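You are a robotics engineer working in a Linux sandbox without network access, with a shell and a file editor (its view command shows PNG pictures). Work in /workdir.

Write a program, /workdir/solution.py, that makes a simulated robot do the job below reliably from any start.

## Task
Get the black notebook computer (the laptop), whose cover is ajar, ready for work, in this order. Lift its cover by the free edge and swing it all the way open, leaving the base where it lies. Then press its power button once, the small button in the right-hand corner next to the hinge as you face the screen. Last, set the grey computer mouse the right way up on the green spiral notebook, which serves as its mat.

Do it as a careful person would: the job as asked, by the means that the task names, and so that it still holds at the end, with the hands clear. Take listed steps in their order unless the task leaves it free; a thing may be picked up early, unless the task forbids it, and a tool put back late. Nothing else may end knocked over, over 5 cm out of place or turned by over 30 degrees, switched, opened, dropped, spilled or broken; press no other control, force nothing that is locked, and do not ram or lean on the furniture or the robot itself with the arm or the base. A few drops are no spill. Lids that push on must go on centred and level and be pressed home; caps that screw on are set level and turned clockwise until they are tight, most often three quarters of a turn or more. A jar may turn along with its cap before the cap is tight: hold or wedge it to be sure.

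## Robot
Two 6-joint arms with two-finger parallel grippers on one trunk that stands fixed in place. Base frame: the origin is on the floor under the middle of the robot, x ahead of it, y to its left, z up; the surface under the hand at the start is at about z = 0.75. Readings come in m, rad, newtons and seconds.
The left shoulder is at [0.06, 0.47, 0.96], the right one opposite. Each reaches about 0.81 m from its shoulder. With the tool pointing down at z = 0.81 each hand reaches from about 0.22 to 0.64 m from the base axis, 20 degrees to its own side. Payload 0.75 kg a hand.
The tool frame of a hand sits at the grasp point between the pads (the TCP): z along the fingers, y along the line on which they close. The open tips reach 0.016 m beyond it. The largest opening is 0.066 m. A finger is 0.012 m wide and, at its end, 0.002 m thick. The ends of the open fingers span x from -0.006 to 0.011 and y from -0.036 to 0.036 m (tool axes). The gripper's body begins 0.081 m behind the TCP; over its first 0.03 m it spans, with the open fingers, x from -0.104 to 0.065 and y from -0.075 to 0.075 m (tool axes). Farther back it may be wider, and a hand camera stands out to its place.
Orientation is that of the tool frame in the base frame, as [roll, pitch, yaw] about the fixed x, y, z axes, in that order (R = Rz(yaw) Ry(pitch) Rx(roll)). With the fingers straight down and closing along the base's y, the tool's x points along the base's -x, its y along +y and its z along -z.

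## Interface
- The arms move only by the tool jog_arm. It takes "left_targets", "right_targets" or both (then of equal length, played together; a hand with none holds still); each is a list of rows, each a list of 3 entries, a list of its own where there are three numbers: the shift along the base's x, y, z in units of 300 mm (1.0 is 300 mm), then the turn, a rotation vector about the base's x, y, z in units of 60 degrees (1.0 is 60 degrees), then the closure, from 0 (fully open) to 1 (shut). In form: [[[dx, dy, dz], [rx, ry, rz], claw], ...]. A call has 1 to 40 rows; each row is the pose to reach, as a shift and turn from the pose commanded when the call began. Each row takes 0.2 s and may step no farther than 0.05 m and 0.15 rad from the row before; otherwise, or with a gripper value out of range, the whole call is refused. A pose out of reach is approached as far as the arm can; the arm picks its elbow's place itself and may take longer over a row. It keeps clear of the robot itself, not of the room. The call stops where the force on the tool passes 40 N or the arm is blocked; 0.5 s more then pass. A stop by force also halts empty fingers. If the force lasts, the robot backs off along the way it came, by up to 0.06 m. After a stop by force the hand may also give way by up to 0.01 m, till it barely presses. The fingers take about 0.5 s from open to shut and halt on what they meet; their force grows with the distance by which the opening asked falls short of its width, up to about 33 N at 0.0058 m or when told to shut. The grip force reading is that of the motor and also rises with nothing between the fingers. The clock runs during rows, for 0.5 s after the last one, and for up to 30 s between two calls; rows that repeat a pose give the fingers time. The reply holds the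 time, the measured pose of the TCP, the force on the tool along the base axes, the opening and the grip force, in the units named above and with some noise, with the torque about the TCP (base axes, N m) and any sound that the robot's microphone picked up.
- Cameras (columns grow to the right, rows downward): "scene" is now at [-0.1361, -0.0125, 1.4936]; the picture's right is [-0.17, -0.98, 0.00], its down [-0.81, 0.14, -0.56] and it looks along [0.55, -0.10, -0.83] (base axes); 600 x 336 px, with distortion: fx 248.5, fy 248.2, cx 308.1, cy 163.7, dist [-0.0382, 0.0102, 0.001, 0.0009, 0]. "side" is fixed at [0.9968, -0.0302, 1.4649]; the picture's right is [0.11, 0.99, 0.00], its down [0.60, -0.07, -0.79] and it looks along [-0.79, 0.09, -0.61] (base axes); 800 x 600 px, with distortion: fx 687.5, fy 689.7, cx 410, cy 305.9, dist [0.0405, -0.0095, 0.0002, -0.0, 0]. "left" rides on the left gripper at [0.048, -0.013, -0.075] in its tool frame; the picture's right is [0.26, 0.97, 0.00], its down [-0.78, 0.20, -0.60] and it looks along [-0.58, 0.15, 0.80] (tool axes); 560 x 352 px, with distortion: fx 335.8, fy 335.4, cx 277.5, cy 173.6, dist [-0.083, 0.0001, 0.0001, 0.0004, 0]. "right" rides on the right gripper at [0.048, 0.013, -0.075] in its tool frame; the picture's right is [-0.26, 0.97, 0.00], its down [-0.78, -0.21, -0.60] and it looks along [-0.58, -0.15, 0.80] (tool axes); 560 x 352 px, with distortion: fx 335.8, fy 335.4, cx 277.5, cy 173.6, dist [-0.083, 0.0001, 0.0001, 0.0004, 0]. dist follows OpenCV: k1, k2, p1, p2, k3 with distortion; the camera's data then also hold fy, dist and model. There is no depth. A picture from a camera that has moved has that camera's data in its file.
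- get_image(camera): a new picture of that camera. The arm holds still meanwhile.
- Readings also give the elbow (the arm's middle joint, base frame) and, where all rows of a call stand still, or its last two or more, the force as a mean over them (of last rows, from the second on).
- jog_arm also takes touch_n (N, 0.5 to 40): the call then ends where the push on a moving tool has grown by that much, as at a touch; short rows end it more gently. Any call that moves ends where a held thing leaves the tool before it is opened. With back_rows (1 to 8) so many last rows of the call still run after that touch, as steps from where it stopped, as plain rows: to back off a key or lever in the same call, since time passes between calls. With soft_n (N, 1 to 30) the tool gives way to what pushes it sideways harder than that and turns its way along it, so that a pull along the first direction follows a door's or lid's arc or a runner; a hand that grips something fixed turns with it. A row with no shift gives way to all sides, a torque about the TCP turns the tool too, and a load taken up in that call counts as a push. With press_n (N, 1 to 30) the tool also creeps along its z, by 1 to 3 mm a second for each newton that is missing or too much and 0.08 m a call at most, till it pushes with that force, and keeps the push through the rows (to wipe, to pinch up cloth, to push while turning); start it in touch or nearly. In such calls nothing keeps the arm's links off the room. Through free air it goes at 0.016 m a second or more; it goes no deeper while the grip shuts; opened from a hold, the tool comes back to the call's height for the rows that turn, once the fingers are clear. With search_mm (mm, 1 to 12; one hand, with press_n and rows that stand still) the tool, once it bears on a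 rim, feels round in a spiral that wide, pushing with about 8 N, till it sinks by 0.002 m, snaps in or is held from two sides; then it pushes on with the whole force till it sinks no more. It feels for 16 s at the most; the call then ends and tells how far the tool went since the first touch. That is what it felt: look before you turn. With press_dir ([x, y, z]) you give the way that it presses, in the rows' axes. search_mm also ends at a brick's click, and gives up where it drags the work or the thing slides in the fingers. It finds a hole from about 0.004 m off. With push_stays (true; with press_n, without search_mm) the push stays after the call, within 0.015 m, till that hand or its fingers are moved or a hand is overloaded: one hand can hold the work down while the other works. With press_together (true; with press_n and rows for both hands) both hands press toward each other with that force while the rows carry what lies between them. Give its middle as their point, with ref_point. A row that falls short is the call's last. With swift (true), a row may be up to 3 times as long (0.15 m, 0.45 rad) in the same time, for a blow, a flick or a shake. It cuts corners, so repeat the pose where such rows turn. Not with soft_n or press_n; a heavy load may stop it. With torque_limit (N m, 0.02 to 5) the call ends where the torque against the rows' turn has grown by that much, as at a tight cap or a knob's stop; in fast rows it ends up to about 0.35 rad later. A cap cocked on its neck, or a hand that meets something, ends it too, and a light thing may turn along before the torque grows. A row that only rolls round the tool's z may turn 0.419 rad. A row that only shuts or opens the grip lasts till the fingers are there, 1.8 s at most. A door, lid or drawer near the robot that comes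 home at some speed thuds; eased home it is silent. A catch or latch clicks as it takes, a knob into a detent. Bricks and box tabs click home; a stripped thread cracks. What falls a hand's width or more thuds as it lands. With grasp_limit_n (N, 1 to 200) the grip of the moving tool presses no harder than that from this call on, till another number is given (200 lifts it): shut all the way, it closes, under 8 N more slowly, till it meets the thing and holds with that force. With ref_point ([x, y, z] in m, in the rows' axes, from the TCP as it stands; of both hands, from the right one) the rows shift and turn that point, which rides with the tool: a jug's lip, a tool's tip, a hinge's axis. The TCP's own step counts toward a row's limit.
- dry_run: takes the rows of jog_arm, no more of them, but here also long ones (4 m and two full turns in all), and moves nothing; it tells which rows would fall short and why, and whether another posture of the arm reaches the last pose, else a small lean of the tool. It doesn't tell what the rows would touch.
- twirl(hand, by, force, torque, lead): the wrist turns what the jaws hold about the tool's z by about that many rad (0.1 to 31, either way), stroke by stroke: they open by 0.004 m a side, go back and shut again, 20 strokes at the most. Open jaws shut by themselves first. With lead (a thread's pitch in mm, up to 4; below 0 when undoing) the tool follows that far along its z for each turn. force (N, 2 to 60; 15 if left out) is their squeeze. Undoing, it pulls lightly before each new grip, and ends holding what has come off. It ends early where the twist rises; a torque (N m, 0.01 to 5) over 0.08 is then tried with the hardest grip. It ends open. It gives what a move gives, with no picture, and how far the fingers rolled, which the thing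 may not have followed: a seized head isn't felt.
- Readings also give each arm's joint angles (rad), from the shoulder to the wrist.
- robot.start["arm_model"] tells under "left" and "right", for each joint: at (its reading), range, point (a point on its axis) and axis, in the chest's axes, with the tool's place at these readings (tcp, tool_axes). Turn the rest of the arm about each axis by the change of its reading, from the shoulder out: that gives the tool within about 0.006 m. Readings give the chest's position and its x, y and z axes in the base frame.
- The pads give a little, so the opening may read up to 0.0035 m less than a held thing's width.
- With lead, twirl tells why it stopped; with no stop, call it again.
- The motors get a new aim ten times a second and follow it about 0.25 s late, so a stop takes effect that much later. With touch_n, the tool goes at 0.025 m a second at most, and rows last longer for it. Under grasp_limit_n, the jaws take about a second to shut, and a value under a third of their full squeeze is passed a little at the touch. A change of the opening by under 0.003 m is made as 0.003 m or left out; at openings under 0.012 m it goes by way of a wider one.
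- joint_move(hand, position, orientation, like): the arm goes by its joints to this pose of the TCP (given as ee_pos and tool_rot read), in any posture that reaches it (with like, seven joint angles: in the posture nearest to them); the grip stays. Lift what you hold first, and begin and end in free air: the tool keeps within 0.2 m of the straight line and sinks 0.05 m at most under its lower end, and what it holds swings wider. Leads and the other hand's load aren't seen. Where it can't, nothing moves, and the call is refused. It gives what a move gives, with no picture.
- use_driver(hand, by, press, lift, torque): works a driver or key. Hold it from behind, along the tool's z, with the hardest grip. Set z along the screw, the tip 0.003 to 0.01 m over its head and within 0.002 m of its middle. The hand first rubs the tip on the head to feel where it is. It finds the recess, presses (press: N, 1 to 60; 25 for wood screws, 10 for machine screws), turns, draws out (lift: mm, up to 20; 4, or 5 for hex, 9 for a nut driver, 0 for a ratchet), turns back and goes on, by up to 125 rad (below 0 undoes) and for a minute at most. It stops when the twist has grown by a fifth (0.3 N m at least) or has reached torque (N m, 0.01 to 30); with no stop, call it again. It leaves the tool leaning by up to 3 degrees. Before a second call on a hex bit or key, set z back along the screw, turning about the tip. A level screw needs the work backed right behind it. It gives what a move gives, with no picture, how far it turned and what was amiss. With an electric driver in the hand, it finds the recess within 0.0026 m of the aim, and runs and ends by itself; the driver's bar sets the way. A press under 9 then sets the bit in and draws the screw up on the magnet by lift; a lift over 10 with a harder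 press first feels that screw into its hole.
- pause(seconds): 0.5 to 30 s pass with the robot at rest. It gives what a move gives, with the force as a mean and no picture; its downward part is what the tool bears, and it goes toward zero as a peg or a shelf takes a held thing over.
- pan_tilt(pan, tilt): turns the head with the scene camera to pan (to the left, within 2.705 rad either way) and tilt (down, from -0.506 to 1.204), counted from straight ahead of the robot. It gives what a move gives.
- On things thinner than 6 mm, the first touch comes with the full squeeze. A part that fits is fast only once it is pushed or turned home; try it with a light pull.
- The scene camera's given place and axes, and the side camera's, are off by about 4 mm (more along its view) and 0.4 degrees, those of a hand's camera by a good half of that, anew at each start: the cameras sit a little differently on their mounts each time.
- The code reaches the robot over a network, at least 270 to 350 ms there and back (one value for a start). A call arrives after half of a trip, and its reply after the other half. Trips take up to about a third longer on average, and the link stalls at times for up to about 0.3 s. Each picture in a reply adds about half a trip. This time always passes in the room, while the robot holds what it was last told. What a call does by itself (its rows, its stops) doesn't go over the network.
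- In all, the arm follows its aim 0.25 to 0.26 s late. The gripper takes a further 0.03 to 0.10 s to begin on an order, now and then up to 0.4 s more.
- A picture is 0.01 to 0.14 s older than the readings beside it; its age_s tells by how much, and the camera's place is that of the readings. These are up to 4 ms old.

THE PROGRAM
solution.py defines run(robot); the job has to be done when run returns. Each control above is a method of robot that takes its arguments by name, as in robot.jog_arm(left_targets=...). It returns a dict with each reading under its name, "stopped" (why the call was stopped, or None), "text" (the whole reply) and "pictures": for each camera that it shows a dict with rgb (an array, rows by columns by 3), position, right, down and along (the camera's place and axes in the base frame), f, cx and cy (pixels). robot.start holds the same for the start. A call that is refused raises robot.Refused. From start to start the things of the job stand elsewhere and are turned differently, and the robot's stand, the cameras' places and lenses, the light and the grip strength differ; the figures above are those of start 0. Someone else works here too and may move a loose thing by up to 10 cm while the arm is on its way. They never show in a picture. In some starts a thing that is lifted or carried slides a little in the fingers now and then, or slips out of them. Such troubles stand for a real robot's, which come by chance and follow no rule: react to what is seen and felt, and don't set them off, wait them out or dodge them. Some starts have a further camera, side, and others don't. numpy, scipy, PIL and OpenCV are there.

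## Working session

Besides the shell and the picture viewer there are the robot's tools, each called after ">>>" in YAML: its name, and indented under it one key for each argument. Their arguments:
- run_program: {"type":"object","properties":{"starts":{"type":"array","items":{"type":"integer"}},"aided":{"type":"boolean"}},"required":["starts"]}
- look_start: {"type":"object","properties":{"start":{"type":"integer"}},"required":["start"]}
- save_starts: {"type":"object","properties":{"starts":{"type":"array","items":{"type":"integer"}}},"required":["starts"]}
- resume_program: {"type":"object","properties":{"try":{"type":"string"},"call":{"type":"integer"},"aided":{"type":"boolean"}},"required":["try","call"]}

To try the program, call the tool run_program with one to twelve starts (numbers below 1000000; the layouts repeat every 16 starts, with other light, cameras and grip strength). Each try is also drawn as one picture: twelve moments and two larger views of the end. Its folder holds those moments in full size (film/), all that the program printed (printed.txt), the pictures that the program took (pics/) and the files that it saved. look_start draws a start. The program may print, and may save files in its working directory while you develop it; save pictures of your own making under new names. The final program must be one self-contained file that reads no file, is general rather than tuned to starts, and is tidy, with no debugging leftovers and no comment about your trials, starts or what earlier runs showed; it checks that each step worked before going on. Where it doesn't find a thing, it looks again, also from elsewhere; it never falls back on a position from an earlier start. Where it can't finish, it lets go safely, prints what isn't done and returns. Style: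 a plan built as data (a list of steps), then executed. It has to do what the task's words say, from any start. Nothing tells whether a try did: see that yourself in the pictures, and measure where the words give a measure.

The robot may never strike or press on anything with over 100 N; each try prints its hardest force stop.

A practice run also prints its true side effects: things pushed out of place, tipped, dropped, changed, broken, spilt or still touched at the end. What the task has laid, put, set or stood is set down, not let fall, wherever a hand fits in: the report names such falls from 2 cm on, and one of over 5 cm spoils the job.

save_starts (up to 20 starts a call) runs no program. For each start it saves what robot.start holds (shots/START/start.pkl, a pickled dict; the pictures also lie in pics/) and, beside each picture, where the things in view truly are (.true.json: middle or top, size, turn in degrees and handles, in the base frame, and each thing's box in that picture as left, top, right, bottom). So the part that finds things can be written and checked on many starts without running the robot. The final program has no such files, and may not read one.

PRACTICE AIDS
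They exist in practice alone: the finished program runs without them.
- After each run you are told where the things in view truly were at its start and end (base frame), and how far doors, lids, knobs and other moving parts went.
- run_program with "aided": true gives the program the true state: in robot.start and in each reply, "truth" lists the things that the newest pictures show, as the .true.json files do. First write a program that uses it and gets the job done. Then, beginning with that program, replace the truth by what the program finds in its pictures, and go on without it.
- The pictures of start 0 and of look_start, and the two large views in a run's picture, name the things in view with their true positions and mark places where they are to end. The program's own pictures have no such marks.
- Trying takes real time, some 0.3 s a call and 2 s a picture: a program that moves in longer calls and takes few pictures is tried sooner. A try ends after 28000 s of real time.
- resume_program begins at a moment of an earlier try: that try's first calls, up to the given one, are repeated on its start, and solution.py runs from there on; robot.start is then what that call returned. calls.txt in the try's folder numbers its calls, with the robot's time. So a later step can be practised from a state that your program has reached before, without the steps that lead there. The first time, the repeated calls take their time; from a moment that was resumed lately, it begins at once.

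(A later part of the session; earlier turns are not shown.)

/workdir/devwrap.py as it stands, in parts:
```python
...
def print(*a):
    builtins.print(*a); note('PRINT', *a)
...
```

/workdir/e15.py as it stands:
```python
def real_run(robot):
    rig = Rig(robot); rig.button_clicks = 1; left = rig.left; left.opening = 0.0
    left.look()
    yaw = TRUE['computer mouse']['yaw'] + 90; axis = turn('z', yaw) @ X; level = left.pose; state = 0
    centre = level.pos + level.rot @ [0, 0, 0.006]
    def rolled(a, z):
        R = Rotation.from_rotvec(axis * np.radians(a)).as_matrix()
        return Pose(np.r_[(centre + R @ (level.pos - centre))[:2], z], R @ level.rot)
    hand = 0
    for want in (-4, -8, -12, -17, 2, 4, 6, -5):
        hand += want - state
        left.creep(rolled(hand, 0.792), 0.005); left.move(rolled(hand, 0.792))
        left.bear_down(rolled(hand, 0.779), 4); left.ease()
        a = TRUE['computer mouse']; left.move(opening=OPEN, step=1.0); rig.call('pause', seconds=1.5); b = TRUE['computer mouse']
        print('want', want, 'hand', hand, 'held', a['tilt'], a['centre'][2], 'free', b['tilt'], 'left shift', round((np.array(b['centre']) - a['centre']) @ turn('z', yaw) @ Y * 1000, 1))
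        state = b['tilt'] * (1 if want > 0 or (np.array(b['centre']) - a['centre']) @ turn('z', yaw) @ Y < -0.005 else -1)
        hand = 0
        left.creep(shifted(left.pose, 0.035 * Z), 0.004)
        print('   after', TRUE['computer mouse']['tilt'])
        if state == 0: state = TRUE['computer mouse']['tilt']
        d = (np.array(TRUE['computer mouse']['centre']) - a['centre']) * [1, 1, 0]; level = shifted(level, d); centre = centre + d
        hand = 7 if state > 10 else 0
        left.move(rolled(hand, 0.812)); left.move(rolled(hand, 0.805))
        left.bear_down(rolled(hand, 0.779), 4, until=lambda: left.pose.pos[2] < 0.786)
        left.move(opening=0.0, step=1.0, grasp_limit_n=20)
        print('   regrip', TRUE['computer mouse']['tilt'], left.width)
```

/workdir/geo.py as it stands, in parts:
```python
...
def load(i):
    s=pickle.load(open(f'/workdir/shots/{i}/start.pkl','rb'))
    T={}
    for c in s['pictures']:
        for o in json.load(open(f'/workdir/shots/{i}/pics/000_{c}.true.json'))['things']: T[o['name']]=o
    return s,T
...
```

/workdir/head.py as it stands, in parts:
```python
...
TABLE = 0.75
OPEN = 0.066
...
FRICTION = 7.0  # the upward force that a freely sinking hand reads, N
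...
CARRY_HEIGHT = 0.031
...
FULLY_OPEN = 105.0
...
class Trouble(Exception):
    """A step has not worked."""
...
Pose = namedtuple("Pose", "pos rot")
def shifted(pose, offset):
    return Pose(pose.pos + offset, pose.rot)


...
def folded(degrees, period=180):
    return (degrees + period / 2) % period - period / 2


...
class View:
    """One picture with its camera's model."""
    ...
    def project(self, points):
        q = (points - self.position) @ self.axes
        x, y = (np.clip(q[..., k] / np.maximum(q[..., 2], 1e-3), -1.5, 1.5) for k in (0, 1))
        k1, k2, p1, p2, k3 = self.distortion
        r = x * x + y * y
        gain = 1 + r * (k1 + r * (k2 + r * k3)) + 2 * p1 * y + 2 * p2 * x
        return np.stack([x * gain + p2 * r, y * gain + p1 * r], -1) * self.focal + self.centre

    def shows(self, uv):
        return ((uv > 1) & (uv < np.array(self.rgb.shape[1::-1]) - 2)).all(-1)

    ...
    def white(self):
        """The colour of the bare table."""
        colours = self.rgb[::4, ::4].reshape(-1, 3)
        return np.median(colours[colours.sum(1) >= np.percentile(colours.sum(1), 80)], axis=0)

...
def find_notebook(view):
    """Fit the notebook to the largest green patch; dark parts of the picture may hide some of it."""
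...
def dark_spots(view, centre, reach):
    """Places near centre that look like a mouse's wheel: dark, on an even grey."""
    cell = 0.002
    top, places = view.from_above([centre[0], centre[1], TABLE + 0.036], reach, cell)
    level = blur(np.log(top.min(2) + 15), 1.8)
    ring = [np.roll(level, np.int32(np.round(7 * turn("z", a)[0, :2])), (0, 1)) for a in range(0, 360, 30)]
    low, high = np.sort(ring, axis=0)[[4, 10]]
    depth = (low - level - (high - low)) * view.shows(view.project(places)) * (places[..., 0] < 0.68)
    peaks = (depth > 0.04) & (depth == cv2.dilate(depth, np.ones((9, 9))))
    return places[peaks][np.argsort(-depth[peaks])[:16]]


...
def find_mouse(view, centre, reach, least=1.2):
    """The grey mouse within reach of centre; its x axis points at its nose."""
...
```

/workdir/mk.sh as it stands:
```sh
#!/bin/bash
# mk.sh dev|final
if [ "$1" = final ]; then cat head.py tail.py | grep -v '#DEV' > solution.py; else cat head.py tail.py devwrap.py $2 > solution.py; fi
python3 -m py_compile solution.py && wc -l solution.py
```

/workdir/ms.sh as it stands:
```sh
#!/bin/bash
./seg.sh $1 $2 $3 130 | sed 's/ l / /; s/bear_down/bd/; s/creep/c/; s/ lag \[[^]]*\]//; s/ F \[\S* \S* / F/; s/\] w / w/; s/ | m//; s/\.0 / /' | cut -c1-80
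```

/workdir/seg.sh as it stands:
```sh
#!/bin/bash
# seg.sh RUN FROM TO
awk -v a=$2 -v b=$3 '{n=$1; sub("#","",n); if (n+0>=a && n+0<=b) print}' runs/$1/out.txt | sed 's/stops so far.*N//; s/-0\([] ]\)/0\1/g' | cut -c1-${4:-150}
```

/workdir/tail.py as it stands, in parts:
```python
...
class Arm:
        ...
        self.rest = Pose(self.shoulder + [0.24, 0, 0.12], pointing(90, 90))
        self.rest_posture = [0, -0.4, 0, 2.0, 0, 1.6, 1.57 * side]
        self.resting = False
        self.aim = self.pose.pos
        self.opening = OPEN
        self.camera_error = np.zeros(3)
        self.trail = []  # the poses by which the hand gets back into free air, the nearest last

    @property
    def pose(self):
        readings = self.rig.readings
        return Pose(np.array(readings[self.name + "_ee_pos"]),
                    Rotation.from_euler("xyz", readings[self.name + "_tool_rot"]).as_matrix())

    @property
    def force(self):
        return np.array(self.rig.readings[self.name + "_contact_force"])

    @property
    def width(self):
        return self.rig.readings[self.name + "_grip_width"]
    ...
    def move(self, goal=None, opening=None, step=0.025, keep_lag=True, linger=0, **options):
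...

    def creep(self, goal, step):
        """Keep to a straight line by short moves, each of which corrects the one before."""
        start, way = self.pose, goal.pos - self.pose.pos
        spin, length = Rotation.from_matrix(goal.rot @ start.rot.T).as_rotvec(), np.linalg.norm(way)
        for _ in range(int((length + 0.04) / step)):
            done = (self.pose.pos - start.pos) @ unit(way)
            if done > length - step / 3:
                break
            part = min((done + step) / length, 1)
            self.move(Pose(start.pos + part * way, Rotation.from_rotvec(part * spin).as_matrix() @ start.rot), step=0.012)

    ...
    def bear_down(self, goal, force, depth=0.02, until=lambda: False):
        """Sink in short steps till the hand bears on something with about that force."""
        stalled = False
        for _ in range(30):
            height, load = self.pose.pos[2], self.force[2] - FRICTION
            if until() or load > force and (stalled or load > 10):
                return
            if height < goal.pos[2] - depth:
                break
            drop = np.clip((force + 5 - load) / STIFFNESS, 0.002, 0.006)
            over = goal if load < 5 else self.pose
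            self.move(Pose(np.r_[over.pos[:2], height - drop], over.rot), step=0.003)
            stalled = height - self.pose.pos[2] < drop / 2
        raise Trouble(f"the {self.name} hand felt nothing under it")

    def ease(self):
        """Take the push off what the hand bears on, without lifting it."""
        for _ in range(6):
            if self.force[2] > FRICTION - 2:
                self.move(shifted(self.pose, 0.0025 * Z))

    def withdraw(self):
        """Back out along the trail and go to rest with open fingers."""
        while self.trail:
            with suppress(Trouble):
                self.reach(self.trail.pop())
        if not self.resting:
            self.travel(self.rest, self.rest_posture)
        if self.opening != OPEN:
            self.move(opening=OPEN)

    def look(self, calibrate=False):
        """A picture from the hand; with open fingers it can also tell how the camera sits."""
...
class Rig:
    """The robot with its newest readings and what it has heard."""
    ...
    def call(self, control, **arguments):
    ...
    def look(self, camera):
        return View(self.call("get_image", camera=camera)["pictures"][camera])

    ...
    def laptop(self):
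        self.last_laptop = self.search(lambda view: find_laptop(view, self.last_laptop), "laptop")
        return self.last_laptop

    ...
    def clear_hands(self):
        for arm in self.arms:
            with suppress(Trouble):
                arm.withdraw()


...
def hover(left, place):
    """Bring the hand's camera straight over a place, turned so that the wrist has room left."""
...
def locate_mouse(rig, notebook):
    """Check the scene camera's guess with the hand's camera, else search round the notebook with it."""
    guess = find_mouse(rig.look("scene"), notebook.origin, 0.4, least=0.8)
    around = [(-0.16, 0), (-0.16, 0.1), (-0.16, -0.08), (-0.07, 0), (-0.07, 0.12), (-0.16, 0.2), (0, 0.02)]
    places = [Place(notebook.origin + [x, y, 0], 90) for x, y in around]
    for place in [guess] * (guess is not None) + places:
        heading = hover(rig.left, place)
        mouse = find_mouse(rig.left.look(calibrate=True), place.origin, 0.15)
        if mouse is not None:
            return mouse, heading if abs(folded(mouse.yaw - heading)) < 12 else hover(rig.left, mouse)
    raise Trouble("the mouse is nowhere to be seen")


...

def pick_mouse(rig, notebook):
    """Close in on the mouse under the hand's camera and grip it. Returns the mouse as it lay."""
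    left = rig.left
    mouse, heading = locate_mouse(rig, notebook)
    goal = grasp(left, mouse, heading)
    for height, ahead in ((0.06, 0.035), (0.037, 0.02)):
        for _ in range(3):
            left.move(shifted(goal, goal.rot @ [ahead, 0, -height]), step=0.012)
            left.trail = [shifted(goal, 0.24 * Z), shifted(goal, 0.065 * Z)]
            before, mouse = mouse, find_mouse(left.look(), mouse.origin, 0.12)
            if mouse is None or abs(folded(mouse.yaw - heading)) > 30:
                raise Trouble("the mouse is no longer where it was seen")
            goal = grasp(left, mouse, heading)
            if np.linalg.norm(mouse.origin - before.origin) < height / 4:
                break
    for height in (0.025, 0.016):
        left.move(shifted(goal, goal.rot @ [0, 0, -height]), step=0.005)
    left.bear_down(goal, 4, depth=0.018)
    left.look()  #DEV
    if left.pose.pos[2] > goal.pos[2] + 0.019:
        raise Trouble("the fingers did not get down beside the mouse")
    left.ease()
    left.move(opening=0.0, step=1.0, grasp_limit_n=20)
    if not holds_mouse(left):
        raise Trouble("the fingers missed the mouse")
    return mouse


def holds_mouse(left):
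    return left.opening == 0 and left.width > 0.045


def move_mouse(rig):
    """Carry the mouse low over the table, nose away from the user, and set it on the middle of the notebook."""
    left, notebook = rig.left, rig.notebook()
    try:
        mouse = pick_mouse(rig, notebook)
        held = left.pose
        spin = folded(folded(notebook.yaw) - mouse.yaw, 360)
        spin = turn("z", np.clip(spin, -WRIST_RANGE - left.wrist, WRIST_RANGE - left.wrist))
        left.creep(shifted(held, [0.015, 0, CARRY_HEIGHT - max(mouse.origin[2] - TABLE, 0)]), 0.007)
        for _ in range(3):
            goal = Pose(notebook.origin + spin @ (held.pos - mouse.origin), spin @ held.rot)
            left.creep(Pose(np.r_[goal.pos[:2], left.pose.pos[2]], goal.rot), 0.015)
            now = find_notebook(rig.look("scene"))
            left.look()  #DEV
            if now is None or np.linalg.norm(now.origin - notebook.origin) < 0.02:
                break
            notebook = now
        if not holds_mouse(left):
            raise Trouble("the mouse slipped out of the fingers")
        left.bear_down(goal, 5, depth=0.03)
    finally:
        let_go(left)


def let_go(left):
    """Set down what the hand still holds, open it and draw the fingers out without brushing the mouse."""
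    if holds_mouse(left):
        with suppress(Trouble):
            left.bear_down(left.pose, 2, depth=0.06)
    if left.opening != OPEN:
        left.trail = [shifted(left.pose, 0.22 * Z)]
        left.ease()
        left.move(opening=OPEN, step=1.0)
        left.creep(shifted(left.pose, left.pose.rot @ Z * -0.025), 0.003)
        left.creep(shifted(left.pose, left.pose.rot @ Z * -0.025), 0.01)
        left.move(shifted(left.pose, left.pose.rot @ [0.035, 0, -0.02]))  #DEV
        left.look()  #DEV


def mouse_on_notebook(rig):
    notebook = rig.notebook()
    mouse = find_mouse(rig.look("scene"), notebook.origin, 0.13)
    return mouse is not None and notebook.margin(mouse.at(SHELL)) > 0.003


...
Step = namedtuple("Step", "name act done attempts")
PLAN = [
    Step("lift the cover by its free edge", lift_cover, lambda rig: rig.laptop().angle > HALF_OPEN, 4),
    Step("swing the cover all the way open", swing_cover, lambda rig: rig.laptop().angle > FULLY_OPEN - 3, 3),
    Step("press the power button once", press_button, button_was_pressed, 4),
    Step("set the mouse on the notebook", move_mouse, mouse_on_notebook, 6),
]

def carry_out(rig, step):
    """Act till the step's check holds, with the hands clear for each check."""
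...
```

View /workdir/tmp/a.png

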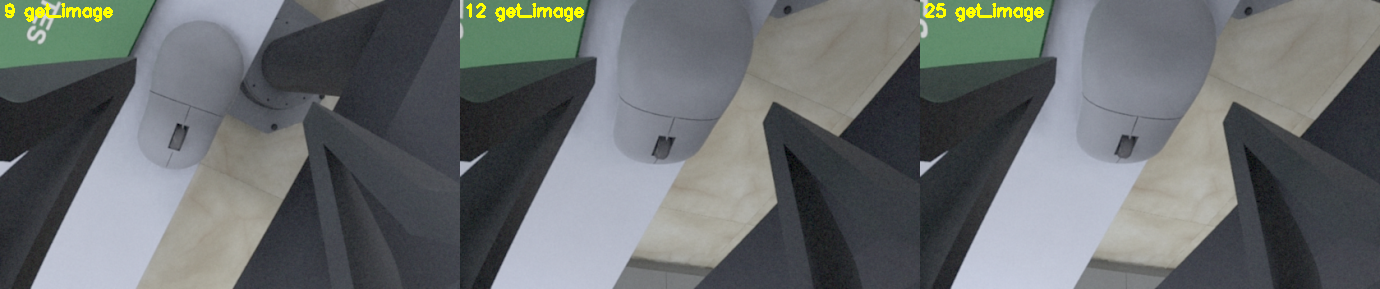

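>>> resume_program:
  try: "021_start14"
  call: 48
  aided: true

```text
start 14: the program ran to its end; ended at 441 s after 306 calls; force stops 0; side effects: mouse far is still touched; picture: runs/022_start14/film.png
truly, at the start (base frame, m): laptop lid middle [0.382, -0.08, 0.813], turned to 20.0 degrees (shut 0.0, open 105.0); computer mouse middle [0.277, 0.212, 0.769], turned -177.0 degrees; notebook middle [0.445, 0.22, 0.756], turned -90.0 degrees; laptop middle [0.375, -0.08, 0.76], turned 90.0 degrees
truly, at the end (base frame, m): laptop lid middle [0.382, -0.08, 0.813], turned to 20.0 degrees (shut 0.0, open 105.0); computer mouse middle [0.435, 0.208, 0.782], turned -142.0 degrees; notebook middle [0.449, 0.221, 0.756], turned -90.0 degrees; number pad Enter key middle [0.533, 0.35, 0.772], slid to -0.0 (shut 0.0, open 0.004); number pad dot key middle [0.524, 0.369, 0.772], slid to -0.0 (shut 0.0, open 0.004); number pad 3 key middle [0.543, 0.368, 0.772], slid to -0.0 (shut 0.0, open 0.004); number pad plus key middle [0.57, 0.349, 0.772], slid to -0.0 (shut 0.0, open 0.004); number pad 6 key middle [0.562, 0.368, 0.772], slid to -0.0 (shut 0.0, open 0.004); number pad 0 key middle [0.525, 0.397, 0.772], slid to -0.0 (shut 0.0, open 0.004); number pad 2 key middle [0.543, 0.387, 0.772], slid to -0.0 (shut 0.0, open 0.004); number pad 9 key middle [0.58, 0.367, 0.772], slid to -0.0 (shut 0.0, open 0.004); number pad 5 key middle [0.562, 0.387, 0.772], slid to -0.0 (shut 0.0, open 0.004); number pad minus key middle [0.599, 0.348, 0.772], slid to -0.0 (shut 0.0, open 0.004); number pad 1 key middle [0.544, 0.406, 0.772], slid to -0.0 (shut 0.0, open 0.004); number pad 8 key middle [0.581, 0.386, 0.772], slid to -0.0 (shut 0.0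, open 0.004); number pad star key middle [0.599, 0.367, 0.772], slid to -0.0 (shut 0.0, open 0.004)
truly, parts that move: laptop lid turns from 0 (shut) to 105 (open) degrees: 20 at the start, 20 to 20 on the way, 20 at the end; Left key slides from 0 (shut) to 4 (open) mm: -0 at the start, -0 to -0 on the way, -0 at the end; Down key slides from 0 (shut) to 4 (open) mm: -0 at the start, -0 to -0 on the way, -0 at the end; Right key slides from 0 (shut) to 4 (open) mm: -0 at the start, -0 to -0 on the way, -0 at the end; right Ctrl key slides from 0 (shut) to 4 (open) mm: -0 at the start, -0 to -0 on the way, -0 at the end; Menu key slides from 0 (shut) to 4 (open) mm: -0 at the start, -0 to -0 on the way, -0 at the end; number pad 0 key slides from 0 (shut) to 4 (open) mm: -0 at the start, -0 to -0 on the way, -0 at the end; Fn key slides from 0 (shut) to 4 (open) mm: -0 at the start, -0 to -0 on the way, -0 at the end
want -4 hand -4 held 4 0.783 free 14 left shift -4.5
   after 14
   regrip 14 0.0597
want -8 hand 6 held 17 0.783 free 5 left shift 3.6
   after 0
   regrip 0 0.0597
want -12 hand -7 held 6 0.783 free 11 left shift -4.5
   after 14
   regrip 14 0.0602
want -17 hand -6 held 8 0.784 free 14 left shift -1.3
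   after 14
   regrip 14 0.0616
want 2 hand 16 held 26 0.785 free 14 left shift 1.3
   after 14
   regrip 14 0.061
want 4 hand -3 held 4 0.782 free 0 left shift 1.3
   after 0
   regrip 0 0.0619
want 6 hand 6 held 7 0.782 free 2 left shift 1.3
   after 0
   regrip 0 0.0625
want -5 hand -7 held 3 0.783 free 0 left shift -0.9
   after 0
   regrip 0 0.0623
```

```bash
cd /workdir && python3 - <<'E'
h=open('head.py').read(); t=open('tail.py').read()
def rep(s,a,b):
    assert s.count(a)==1,(s.count(a),a); return s.replace(a,b)
t=rep(t,'''        left.move(opening=OPEN, step=1.0)
''','''        release(left)
''')
t=rep(t,'''def let_go(left):''','''def release(left):
    for opening in (*np.arange(max(left.width, 0.052) + 0.001, OPEN - 0.002, 0.0031), OPEN):
        left.move(opening=opening, step=1.0, linger=4)


def let_go(left):''')
t=rep(t,'''    for height in (0.025, 0.016):
        left.move(shifted(goal, goal.rot @ [0, 0, -height]), step=0.005)
''','''    left.creep(shifted(goal, 0.03 * Z), 0.008)
''')
t=rep(t,'''            before, mouse = mouse, find_mouse(left.look(), mouse.origin, 0.12)
''','''            before, view = mouse, left.look()
            mouse = find_mouse(view, mouse.origin, 0.12) or find_mouse(view, mouse.origin, 0.045, least=0.8)
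''')
open('head.py','w').write(h); open('tail.py','w').write(t)
e=open('e15.py').read()
e=rep(e,"left.move(opening=OPEN, step=1.0); rig.call('pause', seconds=1.5)","release(left)")
e=rep(e,"(-4, -8, -12, -17, 2, 4, 6, -5)","(-4, -8, -12, -6, 2, 5, -15, -5)")
e=rep(e,"if state == 0: state","state")
e+="    rig.left.opening = 0; let_go(left); left.withdraw()\n"
open('e15.py','w').write(e)
E
./mk.sh dev e15.py
```

```text
901 solution.py
```

>>> resume_program:
  try: "021_start14"
  call: 48
  aided: true

```text
start 14: the program ran to its end; ended at 477 s after 333 calls; force stops 0; side effects: none; picture: runs/023_start14/film.png
truly, at the start (base frame, m): laptop lid middle [0.382, -0.08, 0.813], turned to 20.0 degrees (shut 0.0, open 105.0); computer mouse middle [0.277, 0.212, 0.769], turned -177.0 degrees; notebook middle [0.445, 0.22, 0.756], turned -90.0 degrees; laptop middle [0.375, -0.08, 0.76], turned 90.0 degrees
truly, at the end (base frame, m): laptop lid middle [0.382, -0.08, 0.813], turned to 20.0 degrees (shut 0.0, open 105.0); computer mouse middle [0.427, 0.191, 0.782], turned -137.0 degrees; notebook middle [0.447, 0.221, 0.756], turned -90.0 degrees; Left key middle [0.527, 0.467, 0.772], slid to -0.0 (shut 0.0, open 0.004); Down key middle [0.526, 0.448, 0.772], slid to -0.0 (shut 0.0, open 0.004); Right key middle [0.526, 0.43, 0.772], slid to -0.0 (shut 0.0, open 0.004); right Ctrl key middle [0.527, 0.493, 0.772], slid to -0.0 (shut 0.0, open 0.004); Menu key middle [0.528, 0.516, 0.772], slid to -0.0 (shut 0.0, open 0.004); number pad 0 key middle [0.525, 0.397, 0.772], slid to -0.0 (shut 0.0, open 0.004); Fn key middle [0.529, 0.539, 0.772], slid to -0.0 (shut 0.0, open 0.004); number pad dot key middle [0.524, 0.369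, 0.772], slid to -0.0 (shut 0.0, open 0.004); Up key middle [0.545, 0.448, 0.772], slid to -0.0 (shut 0.0, open 0.004); right Alt key middle [0.529, 0.563, 0.772], slid to -0.0 (shut 0.0, open 0.004); right Shift key middle [0.547, 0.506, 0.772], slid to -0.0 (shut 0.0, open 0.004); number pad 1 key middle [0.544, 0.406, 0.772], slid to -0.0 (shut 0.0, open 0.004); number pad 2 key middle [0.543, 0.387, 0.772], slid to -0.0 (shut 0.0, open 0.004)
truly, parts that move: laptop lid turns from 0 (shut) to 105 (open) degrees: 20 at the start, 20 to 20 on the way, 20 at the end; number pad Enter key slides from 0 (shut) to 4 (open) mm: -0 at the start, -0 to -0 on the way, -0 at the end; number pad dot key slides from 0 (shut) to 4 (open) mm: -0 at the start, -0 to -0 on the way, -0 at the end; number pad 3 key slides from 0 (shut) to 4 (open) mm: -0 at the start, -0 to -0 on the way, -0 at the end; number pad plus key slides from 0 (shut) to 4 (open) mm: -0 at the start, -0 to -0 on the way, -0 at the end; number pad 6 key slides from 0 (shut) to 4 (open) mm: -0 at the start, -0 to -0 on the way, -0 at the end; number pad 0 key slides from 0 (shut) to 4 (open) mm: -0 at the start, -0 to -0 on the way, -0 at the end; number pad 2 key slides from 0 (shut) to 4 (open) mm: -0 at the start, -0 to -0 on the way, -0 at the end
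want -4 hand -4 held 4 0.783 free 14 left shift -2.2
   after 14
   regrip 15 0.0591
want -8 hand -15 held 8 0.789 free 4 left shift -3.1
   after 14
   regrip 14 0.0606
want -12 hand -19 held 13 0.788 free 0 left shift -4.5
   after 0
   regrip 0 0.0614
want -6 hand -6 held 4 0.783 free 0 left shift -1.3
   after 0
   regrip 0 0.0619
want 2 hand 2 held 2 0.782 free 0 left shift 0.9
   after 0
   regrip 0 0.0617
want 5 hand 5 held 6 0.782 free 0 left shift 0.5
   after 0
   regrip 0 0.0625
want -15 hand -15 held 15 0.786 free 0 left shift -3.6
   after 0
   regrip 0 0.0631
want -5 hand -5 held 5 0.783 free 0 left shift -1.3
   after 0
   regrip 0 0.064
```

```bash
cd /workdir && ./ms.sh 023_start14 1 22; grep release runs/023_start14/out.txt | awk '{printf "%s/%s ", $(NF-7), $NF}'; echo; grep "| m" runs/023_start14/out.txt | awk '{if ($3=="release" && p!="release") printf " L"; if ($3!="release" && p=="release") printf "|"; printf "%s",($NF>9?sprintf("%c",87+$NF):$NF); p=$3}'
```

```text
2 real_run [436 215 791] e [0 0 -1] 1 F2 w57 [437 219 794] -154 4
3 bd [437 216 786] e [1 1 1] 0 F2 w57 [438 220 789] -153 5
4 bd [439 216 784] e [3 0 3] 0 F5 w57 [440 220 786] -154 5
5 bd [439 215 781] e [2 -1 1] 0 F8 w57 [439 219 783] -154 4
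6 bd [439 215 780] e [2 -1 3] 1 F11 w57 [439 219 783] -153 4
7 ease [439 215 780] e [0 0 -2] 0 F8 w57 [439 219 783] -153 4
8 ease [439 215 780] e [0 0 -2] 0 F5 w57 [439 219 783] -153 4
9 release [436 214 781] e [-2 0 0] 0 F3 w59 [437 218 782] -155 14
10 release [436 214 781] e [-1 -1 0] 0 F6 w61 [437 218 782] -155 14
11 release [435 213 781] e [-1 -1 0] 0 F6 w65 [437 218 782] -155 14
   #11 PRINT want -4 hand -4 held 4 0.783 free 14 left shift -2.2
12 c [434 213 781] e [0 0 -4] 0 F2 w66 [437 218 782] -155 14
13 c [434 213 782] e [-1 0 -3] 0 F-1 w66 [437 218 782] -155 14
14 c [433 214 782] e [-2 1 -4] 1 F-5 w66 [437 218 782] -154 14
15 c [433 215 782] e [-2 2 -4] 1 F-6 w66 [437 218 782] -154 14
16 c [433 215 783] e [-1 2 -3] 1 F-7 w66 [437 218 782] -154 14
17 c [434 214 786] e [0 1 -1] 0 F-8 w66 [437 218 782] -154 14
18 c [435 214 790] e [1 0 0] 0 F-10 w66 [437 218 782] -154 14
19 c [435 214 794] e [0 1 0] 0 F-10 w66 [436 218 782] -154 15
20 c [434 213 797] e [-1 0 -1] 0 F-10 w66 [435 217 782] -154 15
21 c [433 213 800] e [-2 0 -1] 0 F-9 w66 [434 217 782] -153 15
22 c [435 212 805] e [1 -1 1] 0 F-8 w66 [435 217 782] -153 14
59/14 61/14 65/14 61/6 61/6 65/4 63/1 66/0 62/0 65/0 63/0 66/0 63/1 66/0 65/0 65/0 66/0 66/0 
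4554444 Leee|eeeeeeefffeeeeeeeeeeeeeef51888888888 L664|457deeefeeeeeeeeeeeeeeee23dedddddddd L10|00120104121000000000000034666633333334 L00|00000000412000000000000000111122233222222 L00|0000000410000000000000034445556666666666 L10|0000000000000000000008bffffffff L00|00001102230000000000000023555555555 L0|0000000344000000000000000000 L0|000000032000000000000
```

```bash
cd /workdir && python3 - <<'E'
h=open('head.py').read(); t=open('tail.py').read()
def rep(s,a,b):
    assert s.count(a)==1,(s.count(a),a); return s.replace(a,b)
a=t.index('def move_mouse'); b=t.index('def mouse_on_notebook')
t=t[:a]+'''def move_mouse(rig):
    """Carry the mouse low over the table, just as it lay, and set it down on the middle of the notebook."""
    left, notebook = rig.left, rig.notebook()
    mouse = straddle_mouse(rig, notebook)
    try:
        left.move(opening=0.0, step=1.0, grasp_limit_n=20)
        if not holds_mouse(left):
            raise Trouble("the fingers missed the mouse")
        held = left.pose
        left.creep(shifted(held, [0.015, 0, CARRY_HEIGHT - max(mouse.origin[2] - TABLE, 0)]), 0.007)
        for _ in range(3):
            goal = shifted(held, notebook.origin - mouse.origin)
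            left.creep(Pose(np.r_[goal.pos[:2], left.pose.pos[2]], goal.rot), 0.015)
            now = find_notebook(rig.look("scene"))
            left.look()  #DEV
            if now is None or np.linalg.norm(now.origin - notebook.origin) < 0.02:
                break
            notebook = now
        if not holds_mouse(left):
            raise Trouble("the mouse slipped out of the fingers")
        left.bear_down(goal, 4, depth=0.03)
    finally:
        let_go(left, mouse)


def let_go(left, mouse):
    """Set down what the hand still holds and open it slowly.

    The mouse's round sole tips easily to its right, so the fingers keep a little to its left as they rise.
    """
    if holds_mouse(left) and left.force[2] < FRICTION + 4:
        with suppress(Trouble):
            left.bear_down(left.pose, 4, depth=0.06)
    left.trail = [shifted(left.pose, 0.22 * Z)]
    left.ease()
    clear = shifted(left.pose, mouse.axes @ [0, 0.001, 0])
    left.move(opening=OPEN, step=0.0016, linger=3)
    left.creep(shifted(clear, 0.024 * Z), 0.003, start=clear)
    left.creep(shifted(clear, 0.05 * Z), 0.01)
    left.move(shifted(left.pose, left.pose.rot @ [0.035, 0, -0.02]))  #DEV
    left.look()  #DEV


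'''+t[b:]
t=rep(t,'''def pick_mouse(rig, notebook):
    """Close in on the mouse under the hand's camera and grip it. Returns the mouse as it lay."""''','''def straddle_mouse(rig, notebook):
    """Close in on the mouse under the hand's camera till the fingers stand on both sides of it."""''')
t=rep(t,'''    left.ease()
    left.move(opening=0.0, step=1.0, grasp_limit_n=20)
    if not holds_mouse(left):
        raise Trouble("the fingers missed the mouse")
    return mouse''','''    left.ease()
    return mouse''')
t=rep(t,'''    @property
    def wrist(self):
        return np.degrees(self.rig.readings[self.name + "_joint angles"][-1])

''','')
t=rep(t,'def creep(self, goal, step):','def creep(self, goal, step, start=None):')
t=rep(t,'''        start, way = self.pose, goal.pos - self.pose.pos
        spin, length = Rotation.from_matrix(goal.rot @ start.rot.T).as_rotvec(), np.linalg.norm(way)
''','''        start = start or self.pose
        way, spin = goal.pos - start.pos, Rotation.from_matrix(goal.rot @ start.rot.T).as_rotvec()
        length = np.linalg.norm(way)
''')
t=rep(t,'''        heading = hover(rig.left, place)
        mouse = find_mouse(rig.left.look(calibrate=True), place.origin, 0.15)
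        if mouse is not None:
            return mouse, heading if abs(folded(mouse.yaw - heading)) < 12 else hover(rig.left, mouse)
''','''        with suppress(Trouble):
            heading = hover(rig.left, place)
            mouse = find_mouse(rig.left.look(calibrate=True), place.origin, 0.15)
            if mouse is not None:
                return mouse, heading if abs(folded(mouse.yaw - heading)) < 12 else hover(rig.left, mouse)
''')
open('head.py','w').write(h); open('tail.py','w').write(t)
E
cat > t11.py <<'E'
from head import *
import head,pickle,glob,sys
np.set_printoptions(precision=0,suppress=True,linewidth=200)
L=pickle.load(open('runs/021_start14/log.pkl','rb')); r=L[156][1]; T={o['name']:o for o in r['truth']}
v=View(r['pictures']['scene']); c=np.array(T['computer mouse']['centre'])
S=dark_spots(v,np.array(T['notebook']['centre']),.4); print(S[:,:2].T*1000,c*1000)
E
python3 t11.py
cat > e14.py <<'E'
def real_run(robot):
    rig = Rig(robot); rig.button_clicks = 1
    print(carry_out(rig, PLAN[3]))
    for k in range(2):
        try: move_mouse(rig)
        except Trouble as t: print(t)
        rig.clear_hands(); mouse_on_notebook(rig)
E
./mk.sh dev e14.py
```

```text
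[[207. 521. 209. 597. 591. 611. 551. 599. 597. 515. 473. 609. 477. 209. 575. 599.]
 [512. 412. -52. 428. 332. 190. 348. 546. 444. 348.  96. 614. 320. -90. 426. 494.]] [439. 220. 782.]
875 solution.py
```

```bash
cd /workdir && python3 - <<'E'
h=open('head.py').read()
def rep(s,a,b):
    assert s.count(a)==1,(s.count(a),a); return s.replace(a,b)
h=rep(h,'''    depth = (low - level - (high - low)) * view.shows(view.project(places)) * (places[..., 0] < 0.68)
''','''    likely = view.shows(view.project(places)) & (places[..., 0] < 0.68) & (low > np.log(0.25 * view.white().min() + 15))
    depth = (low - level - (high - low)) * likely
''')
open('head.py','w').write(h)
E
python3 t11.py; python3 t1.py | sed -E 's/^(\S+).*\|.*\|/\1/; s/\[[0-9., -]*,[0-9., -]*\]//g'; ./mk.sh dev e14.py
```

```text
[[ 611.  473.  609.  477.  611.  461.  631.  641.  415.  117.  611.  585.]
 [ 190.   96.  614.  320.  228.  208.  338.  330.  276.  554. -116. -116.]] [439. 220. 782.]
0 [-1.1 -5.7  6.2] -6 1.70  r2/16 2.1s F None None
1 [-5.9 -6.8  5.9] -3 1.93  r2/16 2.2s F None None
2 [-4.5 -9.   6. ] -6 1.79  r4/16 2.0s F None None
3 [0.1 4.7 6.3] -2 1.83  r3/13 1.9s F None None
4 [1.3 4.5 5.8] -1 1.82  r2/16 2.1s F None None
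5 [-6.3 -0.8  5.8] -1 1.93  r4/16 2.0s F None None
6 [-1.4 -4.2  6.1] -2 2.00  r3/16 2.1s F 1.27  [66. 25.]
7 [-0.5 -8.7  5.9] -1 2.06  r6/16 2.1s F 1.43  [59. 20.]
8 [-1.8 -1.6  5.8] 2 2.08  r5/16 2.0s F 1.31  [62. 24.]
9 [-7.  -2.2  5.9] 2 2.04  r2/16 2.2s F None None
10 [-2.2  1.1  5.9] -2 1.89  r2/15 2.0s F 1.30  [66. 31.]
11 [-5.9 -3.   6. ] -1 1.74  r2/16 2.0s F 1.50  [55. 29.]
12 [-0.8  1.8  5.8] -1 1.82  r3/16 2.1s F 1.24  [63. 10.]
13 [ 0.5 -2.9  5.9] 1 1.99  r5/16 2.0s F None None
14 [ -7.7 -58.3   6. ] 172 1.70  r4/16 2.1s F 1.34  [62. 16.]
15 [-3.7  4.7  5.8] 1 2.05  r3/16 2.1s F 1.33  [66. 36.]
011_start2 [-1.8 -8.3  5.8] -1 1.76  r0/14 1.9s F 1.29  [63. 20.]
009_start2 [-4.2 -9.1  6.1] -6 1.79  r2/13 1.9s F None None
009_start12 [-2.8  0.8  6.1] -5 1.72  r1/8 1.5s F None None
876 solution.py
```

>>> run_program:
  starts: [13,5,9,4]
  aided: true

```text
start 13: the program ran to its end; ended at 281 s after 236 calls; force stops 0; side effects: none; picture: runs/024_start13/film.png
truly, at the start (base frame, m): laptop lid middle [0.332, -0.13, 0.813], turned to 20.0 degrees (shut 0.0, open 105.0); computer mouse middle [0.245, 0.15, 0.769], turned 0.0 degrees; notebook middle [0.41, 0.169, 0.756], turned 98.0 degrees; laptop middle [0.325, -0.13, 0.76], turned 90.0 degrees
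truly, at the end (base frame, m): laptop lid middle [0.332, -0.13, 0.813], turned to 20.0 degrees (shut 0.0, open 105.0); computer mouse middle [0.415, 0.165, 0.782], turned 3.0 degrees; notebook middle [0.414, 0.168, 0.756], turned 98.0 degrees; Menu key middle [0.478, 0.466, 0.772], slid to -0.0 (shut 0.0, open 0.004); right Ctrl key middle [0.477, 0.443, 0.772], slid to -0.0 (shut 0.0, open 0.004); Fn key middle [0.479, 0.49, 0.772], slid to -0.0 (shut 0.0, open 0.004); Left key middle [0.477, 0.417, 0.772], slid to -0.0 (shut 0.0, open 0.004); right Alt key middle [0.479, 0.513, 0.772], slid to -0.0 (shut 0.0, open 0.004); Down key middle [0.476, 0.398, 0.772], slid to -0.0 (shut 0.0, open 0.004); Right key middle [0.476, 0.38, 0.772], slid to -0.0 (shut 0.0, open 0.004); right Shift key middle [0.496, 0.456, 0.772], slid to -0.0 (shut 0.0, open 0.004); Up key middle [0.495, 0.398, 0.772], slid to -0.0 (shut 0.0, open 0.004); number pad 0 key middle [0.475, 0.347, 0.772], slid to -0.0 (shut 0.0, open 0.004); Enter key middle [0.515, 0.451, 0.772], slid to -0.0 (shut 0.0, open 0.004); quote key middle [0.516, 0.482, 0.772], slid to -0.0 (shut 0.0, open 0.004); Space key middle [0.481, 0.583, 0.772], slid to -0.0 (shut 0.0, open 0.004)
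truly, parts that move: laptop lid turns from 0 (shut) to 105 (open) degrees: 20 at the start, 20 to 20 on the way, 20 at the end; Menu key slides from 0 (shut) to 4 (open) mm: -0 at the start, -0 to -0 on the way, -0 at the end; right Ctrl key slides from 0 (shut) to 4 (open) mm: -0 at the start, -0 to -0 on the way, -0 at the end; Fn key slides from 0 (shut) to 4 (open) mm: -0 at the start, -0 to -0 on the way, -0 at the end; right Alt key slides from 0 (shut) to 4 (open) mm: -0 at the start, -0 to -0 on the way, -0 at the end; Right key slides from 0 (shut) to 4 (open) mm: -0 at the start, -0 to -0 on the way, -0 at the end; right Shift key slides from 0 (shut) to 4 (open) mm: -0 at the start, -0 to -0 on the way, -0 at the end; number pad 0 key slides from 0 (shut) to 4 (open) mm: -0 at the start, -0 to -0 on the way, -0 at the end
True

start 5: the program ran to its end; ended at 299 s after 246 calls; force stops 0; side effects: none; picture: runs/024_start5/film.png
truly, at the start (base frame, m): laptop lid middle [0.382, -0.08, 0.813], turned to 19.9 degrees (shut 0.0, open 105.0); computer mouse middle [0.289, 0.209, 0.769], turned -176.0 degrees; notebook middle [0.445, 0.22, 0.756], turned -90.0 degrees; laptop middle [0.375, -0.08, 0.76], turned 90.0 degrees
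truly, at the end (base frame, m): laptop lid middle [0.382, -0.08, 0.813], turned to 19.9 degrees (shut 0.0, open 105.0); computer mouse middle [0.44, 0.21, 0.782], turned -166.0 degrees; notebook middle [0.444, 0.22, 0.756], turned -90.0 degrees; Left key middle [0.527, 0.467, 0.772], slid to -0.0 (shut 0.0, open 0.004); Down key middle [0.526, 0.448, 0.772], slid to -0.0 (shut 0.0, open 0.004); right Ctrl key middle [0.527, 0.493, 0.772], slid to -0.0 (shut 0.0, open 0.004); Right key middle [0.526, 0.43, 0.772], slid to -0.0 (shut 0.0, open 0.004); Menu key middle [0.528, 0.516, 0.772], slid to -0.0 (shut 0.0, open 0.004); number pad 0 key middle [0.525, 0.397, 0.772], slid to -0.0 (shut 0.0, open 0.004); Fn key middle [0.529, 0.539, 0.772], slid to -0.0 (shut 0.0, open 0.004); Up key middle [0.545, 0.448, 0.772], slid to -0.0 (shut 0.0, open 0.004); right Alt key middle [0.529, 0.563, 0.772], slid to -0.0 (shut 0.0, open 0.004); number pad dot key middle [0.524, 0.369, 0.772], slid to -0.0 (shut 0.0, open 0.004); right Shift key middle [0.547, 0.506, 0.772], slid to -0.0 (shut 0.0, open 0.004); number pad 1 key middle [0.544, 0.406, 0.772], slid to -0.0 (shut 0.0, open 0.004); slash key middle [0.547, 0.541, 0.772], slid to -0.0 (shut 0.0, open 0.004)
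truly, parts that move: laptop lid turns from 0 (shut) to 105 (open) degrees: 19.9 at the start, 19.9 to 19.9 on the way, 19.9 at the end; Left key slides from 0 (shut) to 4 (open) mm: -0 at the start, -0 to -0 on the way, -0 at the end; Down key slides from 0 (shut) to 4 (open) mm: -0 at the start, -0 to -0 on the way, -0 at the end; right Ctrl key slides from 0 (shut) to 4 (open) mm: -0 at the start, -0 to -0 on the way, -0 at the end; Right key slides from 0 (shut) to 4 (open) mm: -0 at the start, -0 to -0 on the way, -0 at the end; Menu key slides from 0 (shut) to 4 (open) mm: -0 at the start, -0 to -0 on the way, -0 at the end; number pad 0 key slides from 0 (shut) to 4 (open) mm: -0 at the start, -0 to -0 on the way, -0 at the end; Fn key slides from 0 (shut) to 4 (open) mm: -0 at the start, -0 to -0 on the way, -0 at the end
True

start 9: the program ran to its end; ended at 283 s after 229 calls; force stops 0; side effects: none; picture: runs/024_start9/film.png
truly, at the start (base frame, m): laptop lid middle [0.382, -0.08, 0.813], turned to 19.9 degrees (shut 0.0, open 105.0); computer mouse middle [0.283, 0.224, 0.769], turned 7.0 degrees; notebook middle [0.44, 0.203, 0.756], turned 90.0 degrees; laptop middle [0.375, -0.08, 0.76], turned 90.0 degrees
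truly, at the end (base frame, m): laptop lid middle [0.382, -0.08, 0.813], turned to 19.9 degrees (shut 0.0, open 105.0); computer mouse middle [0.434, 0.21, 0.782], turned 15.0 degrees; notebook middle [0.445, 0.204, 0.756], turned 90.0 degrees; Down key middle [0.526, 0.448, 0.772], slid to -0.0 (shut 0.0, open 0.004); Left key middle [0.527, 0.467, 0.772], slid to -0.0 (shut 0.0, open 0.004); Right key middle [0.526, 0.43, 0.772], slid to -0.0 (shut 0.0, open 0.004); right Ctrl key middle [0.527, 0.493, 0.772], slid to -0.0 (shut 0.0, open 0.004); Menu key middle [0.528, 0.516, 0.772], slid to -0.0 (shut 0.0, open 0.004); number pad 0 key middle [0.525, 0.397, 0.772], slid to -0.0 (shut 0.0, open 0.004); Fn key middle [0.529, 0.54, 0.772], slid to -0.0 (shut 0.0, open 0.004); number pad dot key middle [0.524, 0.369, 0.772], slid to -0.0 (shut 0.0, open 0.004); Up key middle [0.545, 0.448, 0.772], slid to -0.0 (shut 0.0, open 0.004); right Alt key middle [0.529, 0.563, 0.772], slid to -0.0 (shut 0.0, open 0.004); right Shift key middle [0.546, 0.506, 0.772], slid to -0.0 (shut 0.0, open 0.004); number pad 1 key middle [0.544, 0.406, 0.772], slid to -0.0 (shut 0.0, open 0.004); number pad 2 key middle [0.543, 0.387, 0.772], slid to -0.0 (shut 0.0, open 0.004)
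truly, parts that move: laptop lid turns from 0 (shut) to 105 (open) degrees: 19.9 at the start, 19.9 to 19.9 on the way, 19.9 at the end; Down key slides from 0 (shut) to 4 (open) mm: -0 at the start, -0 to -0 on the way, -0 at the end; Left key slides from 0 (shut) to 4 (open) mm: -0 at the start, -0 to -0 on the way, -0 at the end; Right key slides from 0 (shut) to 4 (open) mm: -0 at the start, -0 to -0 on the way, -0 at the end; right Ctrl key slides from 0 (shut) to 4 (open) mm: -0 at the start, -0 to -0 on the way, -0 at the end; Menu key slides from 0 (shut) to 4 (open) mm: -0 at the start, -0 to -0 on the way, -0 at the end; number pad 0 key slides from 0 (shut) to 4 (open) mm: -0 at the start, -0 to -0 on the way, -0 at the end; Fn key slides from 0 (shut) to 4 (open) mm: -0 at the start, -0 to -0 on the way, -0 at the end
True

start 4: the program ran to its end; ended at 308 s after 237 calls; force stops 0; side effects: none; picture: runs/024_start4/film.png
truly, at the start (base frame, m): laptop lid middle [0.432, -0.13, 0.812], turned to 19.8 degrees (shut 0.0, open 105.0); computer mouse middle [0.332, 0.226, 0.769], turned 172.0 degrees; notebook middle [0.495, 0.17, 0.756], turned -90.0 degrees; laptop middle [0.425, -0.13, 0.76], turned 90.0 degrees
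truly, at the end (base frame, m): laptop lid middle [0.432, -0.13, 0.812], turned to 19.8 degrees (shut 0.0, open 105.0); computer mouse middle [0.495, 0.166, 0.782], turned 170.0 degrees; notebook middle [0.497, 0.169, 0.756], turned -90.0 degrees; Menu key middle [0.578, 0.466, 0.772], slid to -0.0 (shut 0.0, open 0.004); right Ctrl key middle [0.577, 0.443, 0.772], slid to -0.0 (shut 0.0, open 0.004); Fn key middle [0.579, 0.49, 0.772], slid to -0.0 (shut 0.0, open 0.004); Left key middle [0.577, 0.417, 0.772], slid to -0.0 (shut 0.0, open 0.004); right Alt key middle [0.579, 0.513, 0.772], slid to -0.0 (shut 0.0, open 0.004); Down key middle [0.576, 0.398, 0.772], slid to -0.0 (shut 0.0, open 0.004); Right key middle [0.576, 0.38, 0.772], slid to -0.0 (shut 0.0, open 0.004); right Shift key middle [0.596, 0.456, 0.772], slid to -0.0 (shut 0.0, open 0.004); slash key middle [0.597, 0.491, 0.772], slid to -0.0 (shut 0.0, open 0.004); dot key middle [0.598, 0.51, 0.772], slid to -0.0 (shut 0.0, open 0.004); number pad 0 key middle [0.575, 0.347, 0.772], slid to -0.0 (shut 0.0, open 0.004); Up key middle [0.595, 0.398, 0.772], slid to -0.0 (shut 0.0, open 0.004); Space key middle [0.581, 0.583, 0.772], slid to -0.0 (shut 0.0, open 0.004)
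truly, parts that move: laptop lid turns from 0 (shut) to 105 (open) degrees: 19.8 at the start, 19.8 to 19.8 on the way, 19.8 at the end; Menu key slides from 0 (shut) to 4 (open) mm: -0 at the start, -0 to -0 on the way, -0 at the end; right Ctrl key slides from 0 (shut) to 4 (open) mm: -0 at the start, -0 to -0 on the way, -0 at the end; Fn key slides from 0 (shut) to 4 (open) mm: -0 at the start, -0 to -0 on the way, -0 at the end; Left key slides from 0 (shut) to 4 (open) mm: -0 at the start, -0 to -0 on the way, -0 at the end; right Alt key slides from 0 (shut) to 4 (open) mm: -0 at the start, -0 to -0 on the way, -0 at the end; Down key slides from 0 (shut) to 4 (open) mm: -0 at the start, -0 to -0 on the way, -0 at the end; Right key slides from 0 (shut) to 4 (open) mm: -0 at the start, -0 to -0 on the way, -0 at the end
True
```

```bash
cd /workdir && cat > tl.sh <<'E'
#!/bin/bash
for d in runs/$1_*; do echo -n "${d##*start}: "; grep "| m" $d/out.txt | sed -E 's/(\| m \[[^]]*\] \S+ [0-9]+).*/\1/' | awk '{if ($3=="let_go" && p!="creep") printf " L"; if ($3=="move_mous") printf " G"; if ($NF!=q || $3=="let_go" || $3=="move_mous") printf "%s",($NF>9?"("$NF")":$NF); p=$3;q=$NF}'; echo; done
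E
chmod +x tl.sh; python3 sm.py 024; ./tl.sh 024
```

```text
## 024_start4 end 19.8 [0 0] -0.0 Fmax 35 161 l reach 
  lap  btn  blue mouse 0.77 1.79 2.62 2.38 2.15 1.84 1.84 3.38 2.69 2.48 1.9 1.87 3.35 2.64 2.47 1.81 lean 0 tilt max 14 end 14 zmax 43
## 024_start5 end 19.9 [0 0] -0.0 Fmax 23 240 l let_go
  lap  btn  blue mouse 0.87 1.88 2.05 1.8 1.68 1.57 1.93 1.91 2.64 2.24 2.15 1.98 1.95 2.55 2.24 2.14 2.02 lean 0 tilt max 5 end 0 zmax 41
## 024_start9 end 19.9 [0 0] -0.0 Fmax 21 114 l creep 
  lap  btn  blue mouse 1.22 2.03 2.14 1.24 1.22 2.17 2.17 2.26 1.47 1.35 2.13 2.14 2.23 1.46 1.46 2.18 lean 0 tilt max 2 end 0 zmax 39
## 024_start13 end 20.0 [0 0] -0.0 Fmax 20 159 l reach 
  lap  btn  blue mouse 0.57 1.99 2.34 1.95 1.63 2.05 2.07 2.84 1.89 1.42 2.11 2.11 2.86 2.06 1.65 2.14 lean 0 tilt max 2 end 0 zmax 37
13:  G12101 L00 G0101010 L00 G01010 L00
4:  G01012101010 L0100 G01010 L0100 G02010 L(14)(12)(14)(11)(14)(12)(14)(14)
5:  G010101323 L010100 G01010 L0050 G010 L0100
9:  G01021012121 L0010 G010101010 L00 G01010 L00
```

```bash
cd /workdir && n=$(grep -m1 ' 14$' runs/024_start4/out.txt | cut -d' ' -f1); ./seg.sh 024_start4 $((n-8)) $((n+2)) 120; grep -h -B1 let_go runs/024_*/out.txt | grep -A1 " ease" | grep let_go | sed -E 's/.* e (\[[^]]*\]).*F (\[[^]]*\]).*/\1\2/' | tr '\n' ' '; ./seg.sh 024_start4 160 163 120
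```

```text
202 l bear_down [501 170 779] e [2 -1 4] 1 lag [-2 -6 1] F [-13 12 7] w 58 | m [500 166 782] 170.0 1
203 l bear_down [501 170 779] e [2 -1 4] 0 lag [-4 -5 -3] F [-10 11 10] w 58 | m [500 166 782] 170.0 1
204 l bear_down [501 169 779] e [2 -1 3] 1 lag [-6 -4 -5] F [-3 7 9] w 58 | m [500 166 782] 170.0 1
205 l bear_down [501 170 779] e [2 -1 3] 0 lag [-8 -4 -8] F [-4 9 11] w 58 | m [500 166 782] 170.0 0
206 l ease [501 170 779] e [0 0 -2] 0 lag [-8 -4 -5] F [-1 7 10] w 58 | m [500 166 782] 170.0 0
207 l ease [498 170 779] e [-3 0 -2] 1 lag [-6 -4 -3] F [-7 8 8] w 58 | m [497 166 782] 170.0 0
208 l ease [498 170 779] e [0 0 -3] 0 lag [-5 -4 0] F [-4 6 6] w 58 | m [497 166 782] 170.0 0
209 l ease [498 170 779] e [0 0 -2] 0 lag [-5 -4 2] F [1 3 5] w 58 | m [497 166 782] 170.0 0
210 l let_go [494 169 779] e [-4 -1 0] 1 lag [-2 -3 2] F [4 -1 8] w 66 | m [492 166 782] 171.0 14
211 l creep [494 169 779] e [-4 -1 -3] 1 lag [3 -2 5] F [-4 3 6] w 66 | m [492 166 782] 171.0 14
212 l creep [496 169 779] e [-3 0 -3] 1 lag [6 -2 8] F [-18 11 4] w 66 | m [492 166 782] 171.0 14
[-2 -0 0][-8 4 7] [-0 0 0][-3 4 2] [-1 1 -0][-5 5 3] [-2 1 1][8 -6 8] [-1 1 0][-2 1 3] [-4 -1 0][4 -1 8] [-2 -1 0][5 -2 4] [-1 -1 -0][-13 9 4] [0 1 0][5 -2 1] [-1 -0 0][2 -2 2] [-3 1 0][2 -3 6] [0 1 0][-9 6 2] 160 l reach [503 163 985] e [4 -5 -14] 2 lag [-1 1 28] F [-7 4 -10] w 66 | m [500 166 782] 170.0 0
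161 l reach [501 168 1002] e [1 -1 3] 0 lag [-2 1 25] F [27 -20 9] w 66 | m [500 166 782] 170.0 0
162 l withdraw [303 468 1076] e [3 -2 -4] 1 lag [-3 2 4] F [11 -1 8] w 66 | m [500 166 782] 170.0 0
   #163 notebook [498.6 171.4 0.7] 1276 ERR [2.6 1.4 0.7]
```

```bash
cd /workdir && python3 - <<'E'
t=open('tail.py').read()
def rep(s,a,b):
    assert s.count(a)==1,(s.count(a),a); return s.replace(a,b)
t=rep(t,'over = goal if load < 5 else self.pose','over = self.pose if stalled or load > 5 else goal')
t=rep(t,'left.trail = [shifted(left.pose, 0.22 * Z)]','left.trail = [shifted(left.pose, (left.rest.pos - left.pose.pos) * [0.2, 0.2, 0.7])]')
t=rep(t,'''    Step("set the mouse on the notebook", move_mouse, mouse_on_notebook, 6),
''','''    Step("set the mouse on the notebook", move_mouse, mouse_on_notebook, 8),
    Step("leave the cover all the way open", swing_cover, lambda rig: rig.laptop().angle > FULLY_OPEN - 4, 1),
''')
open('tail.py','w').write(t)
E
./mk.sh dev
```

```text
870 solution.py
```

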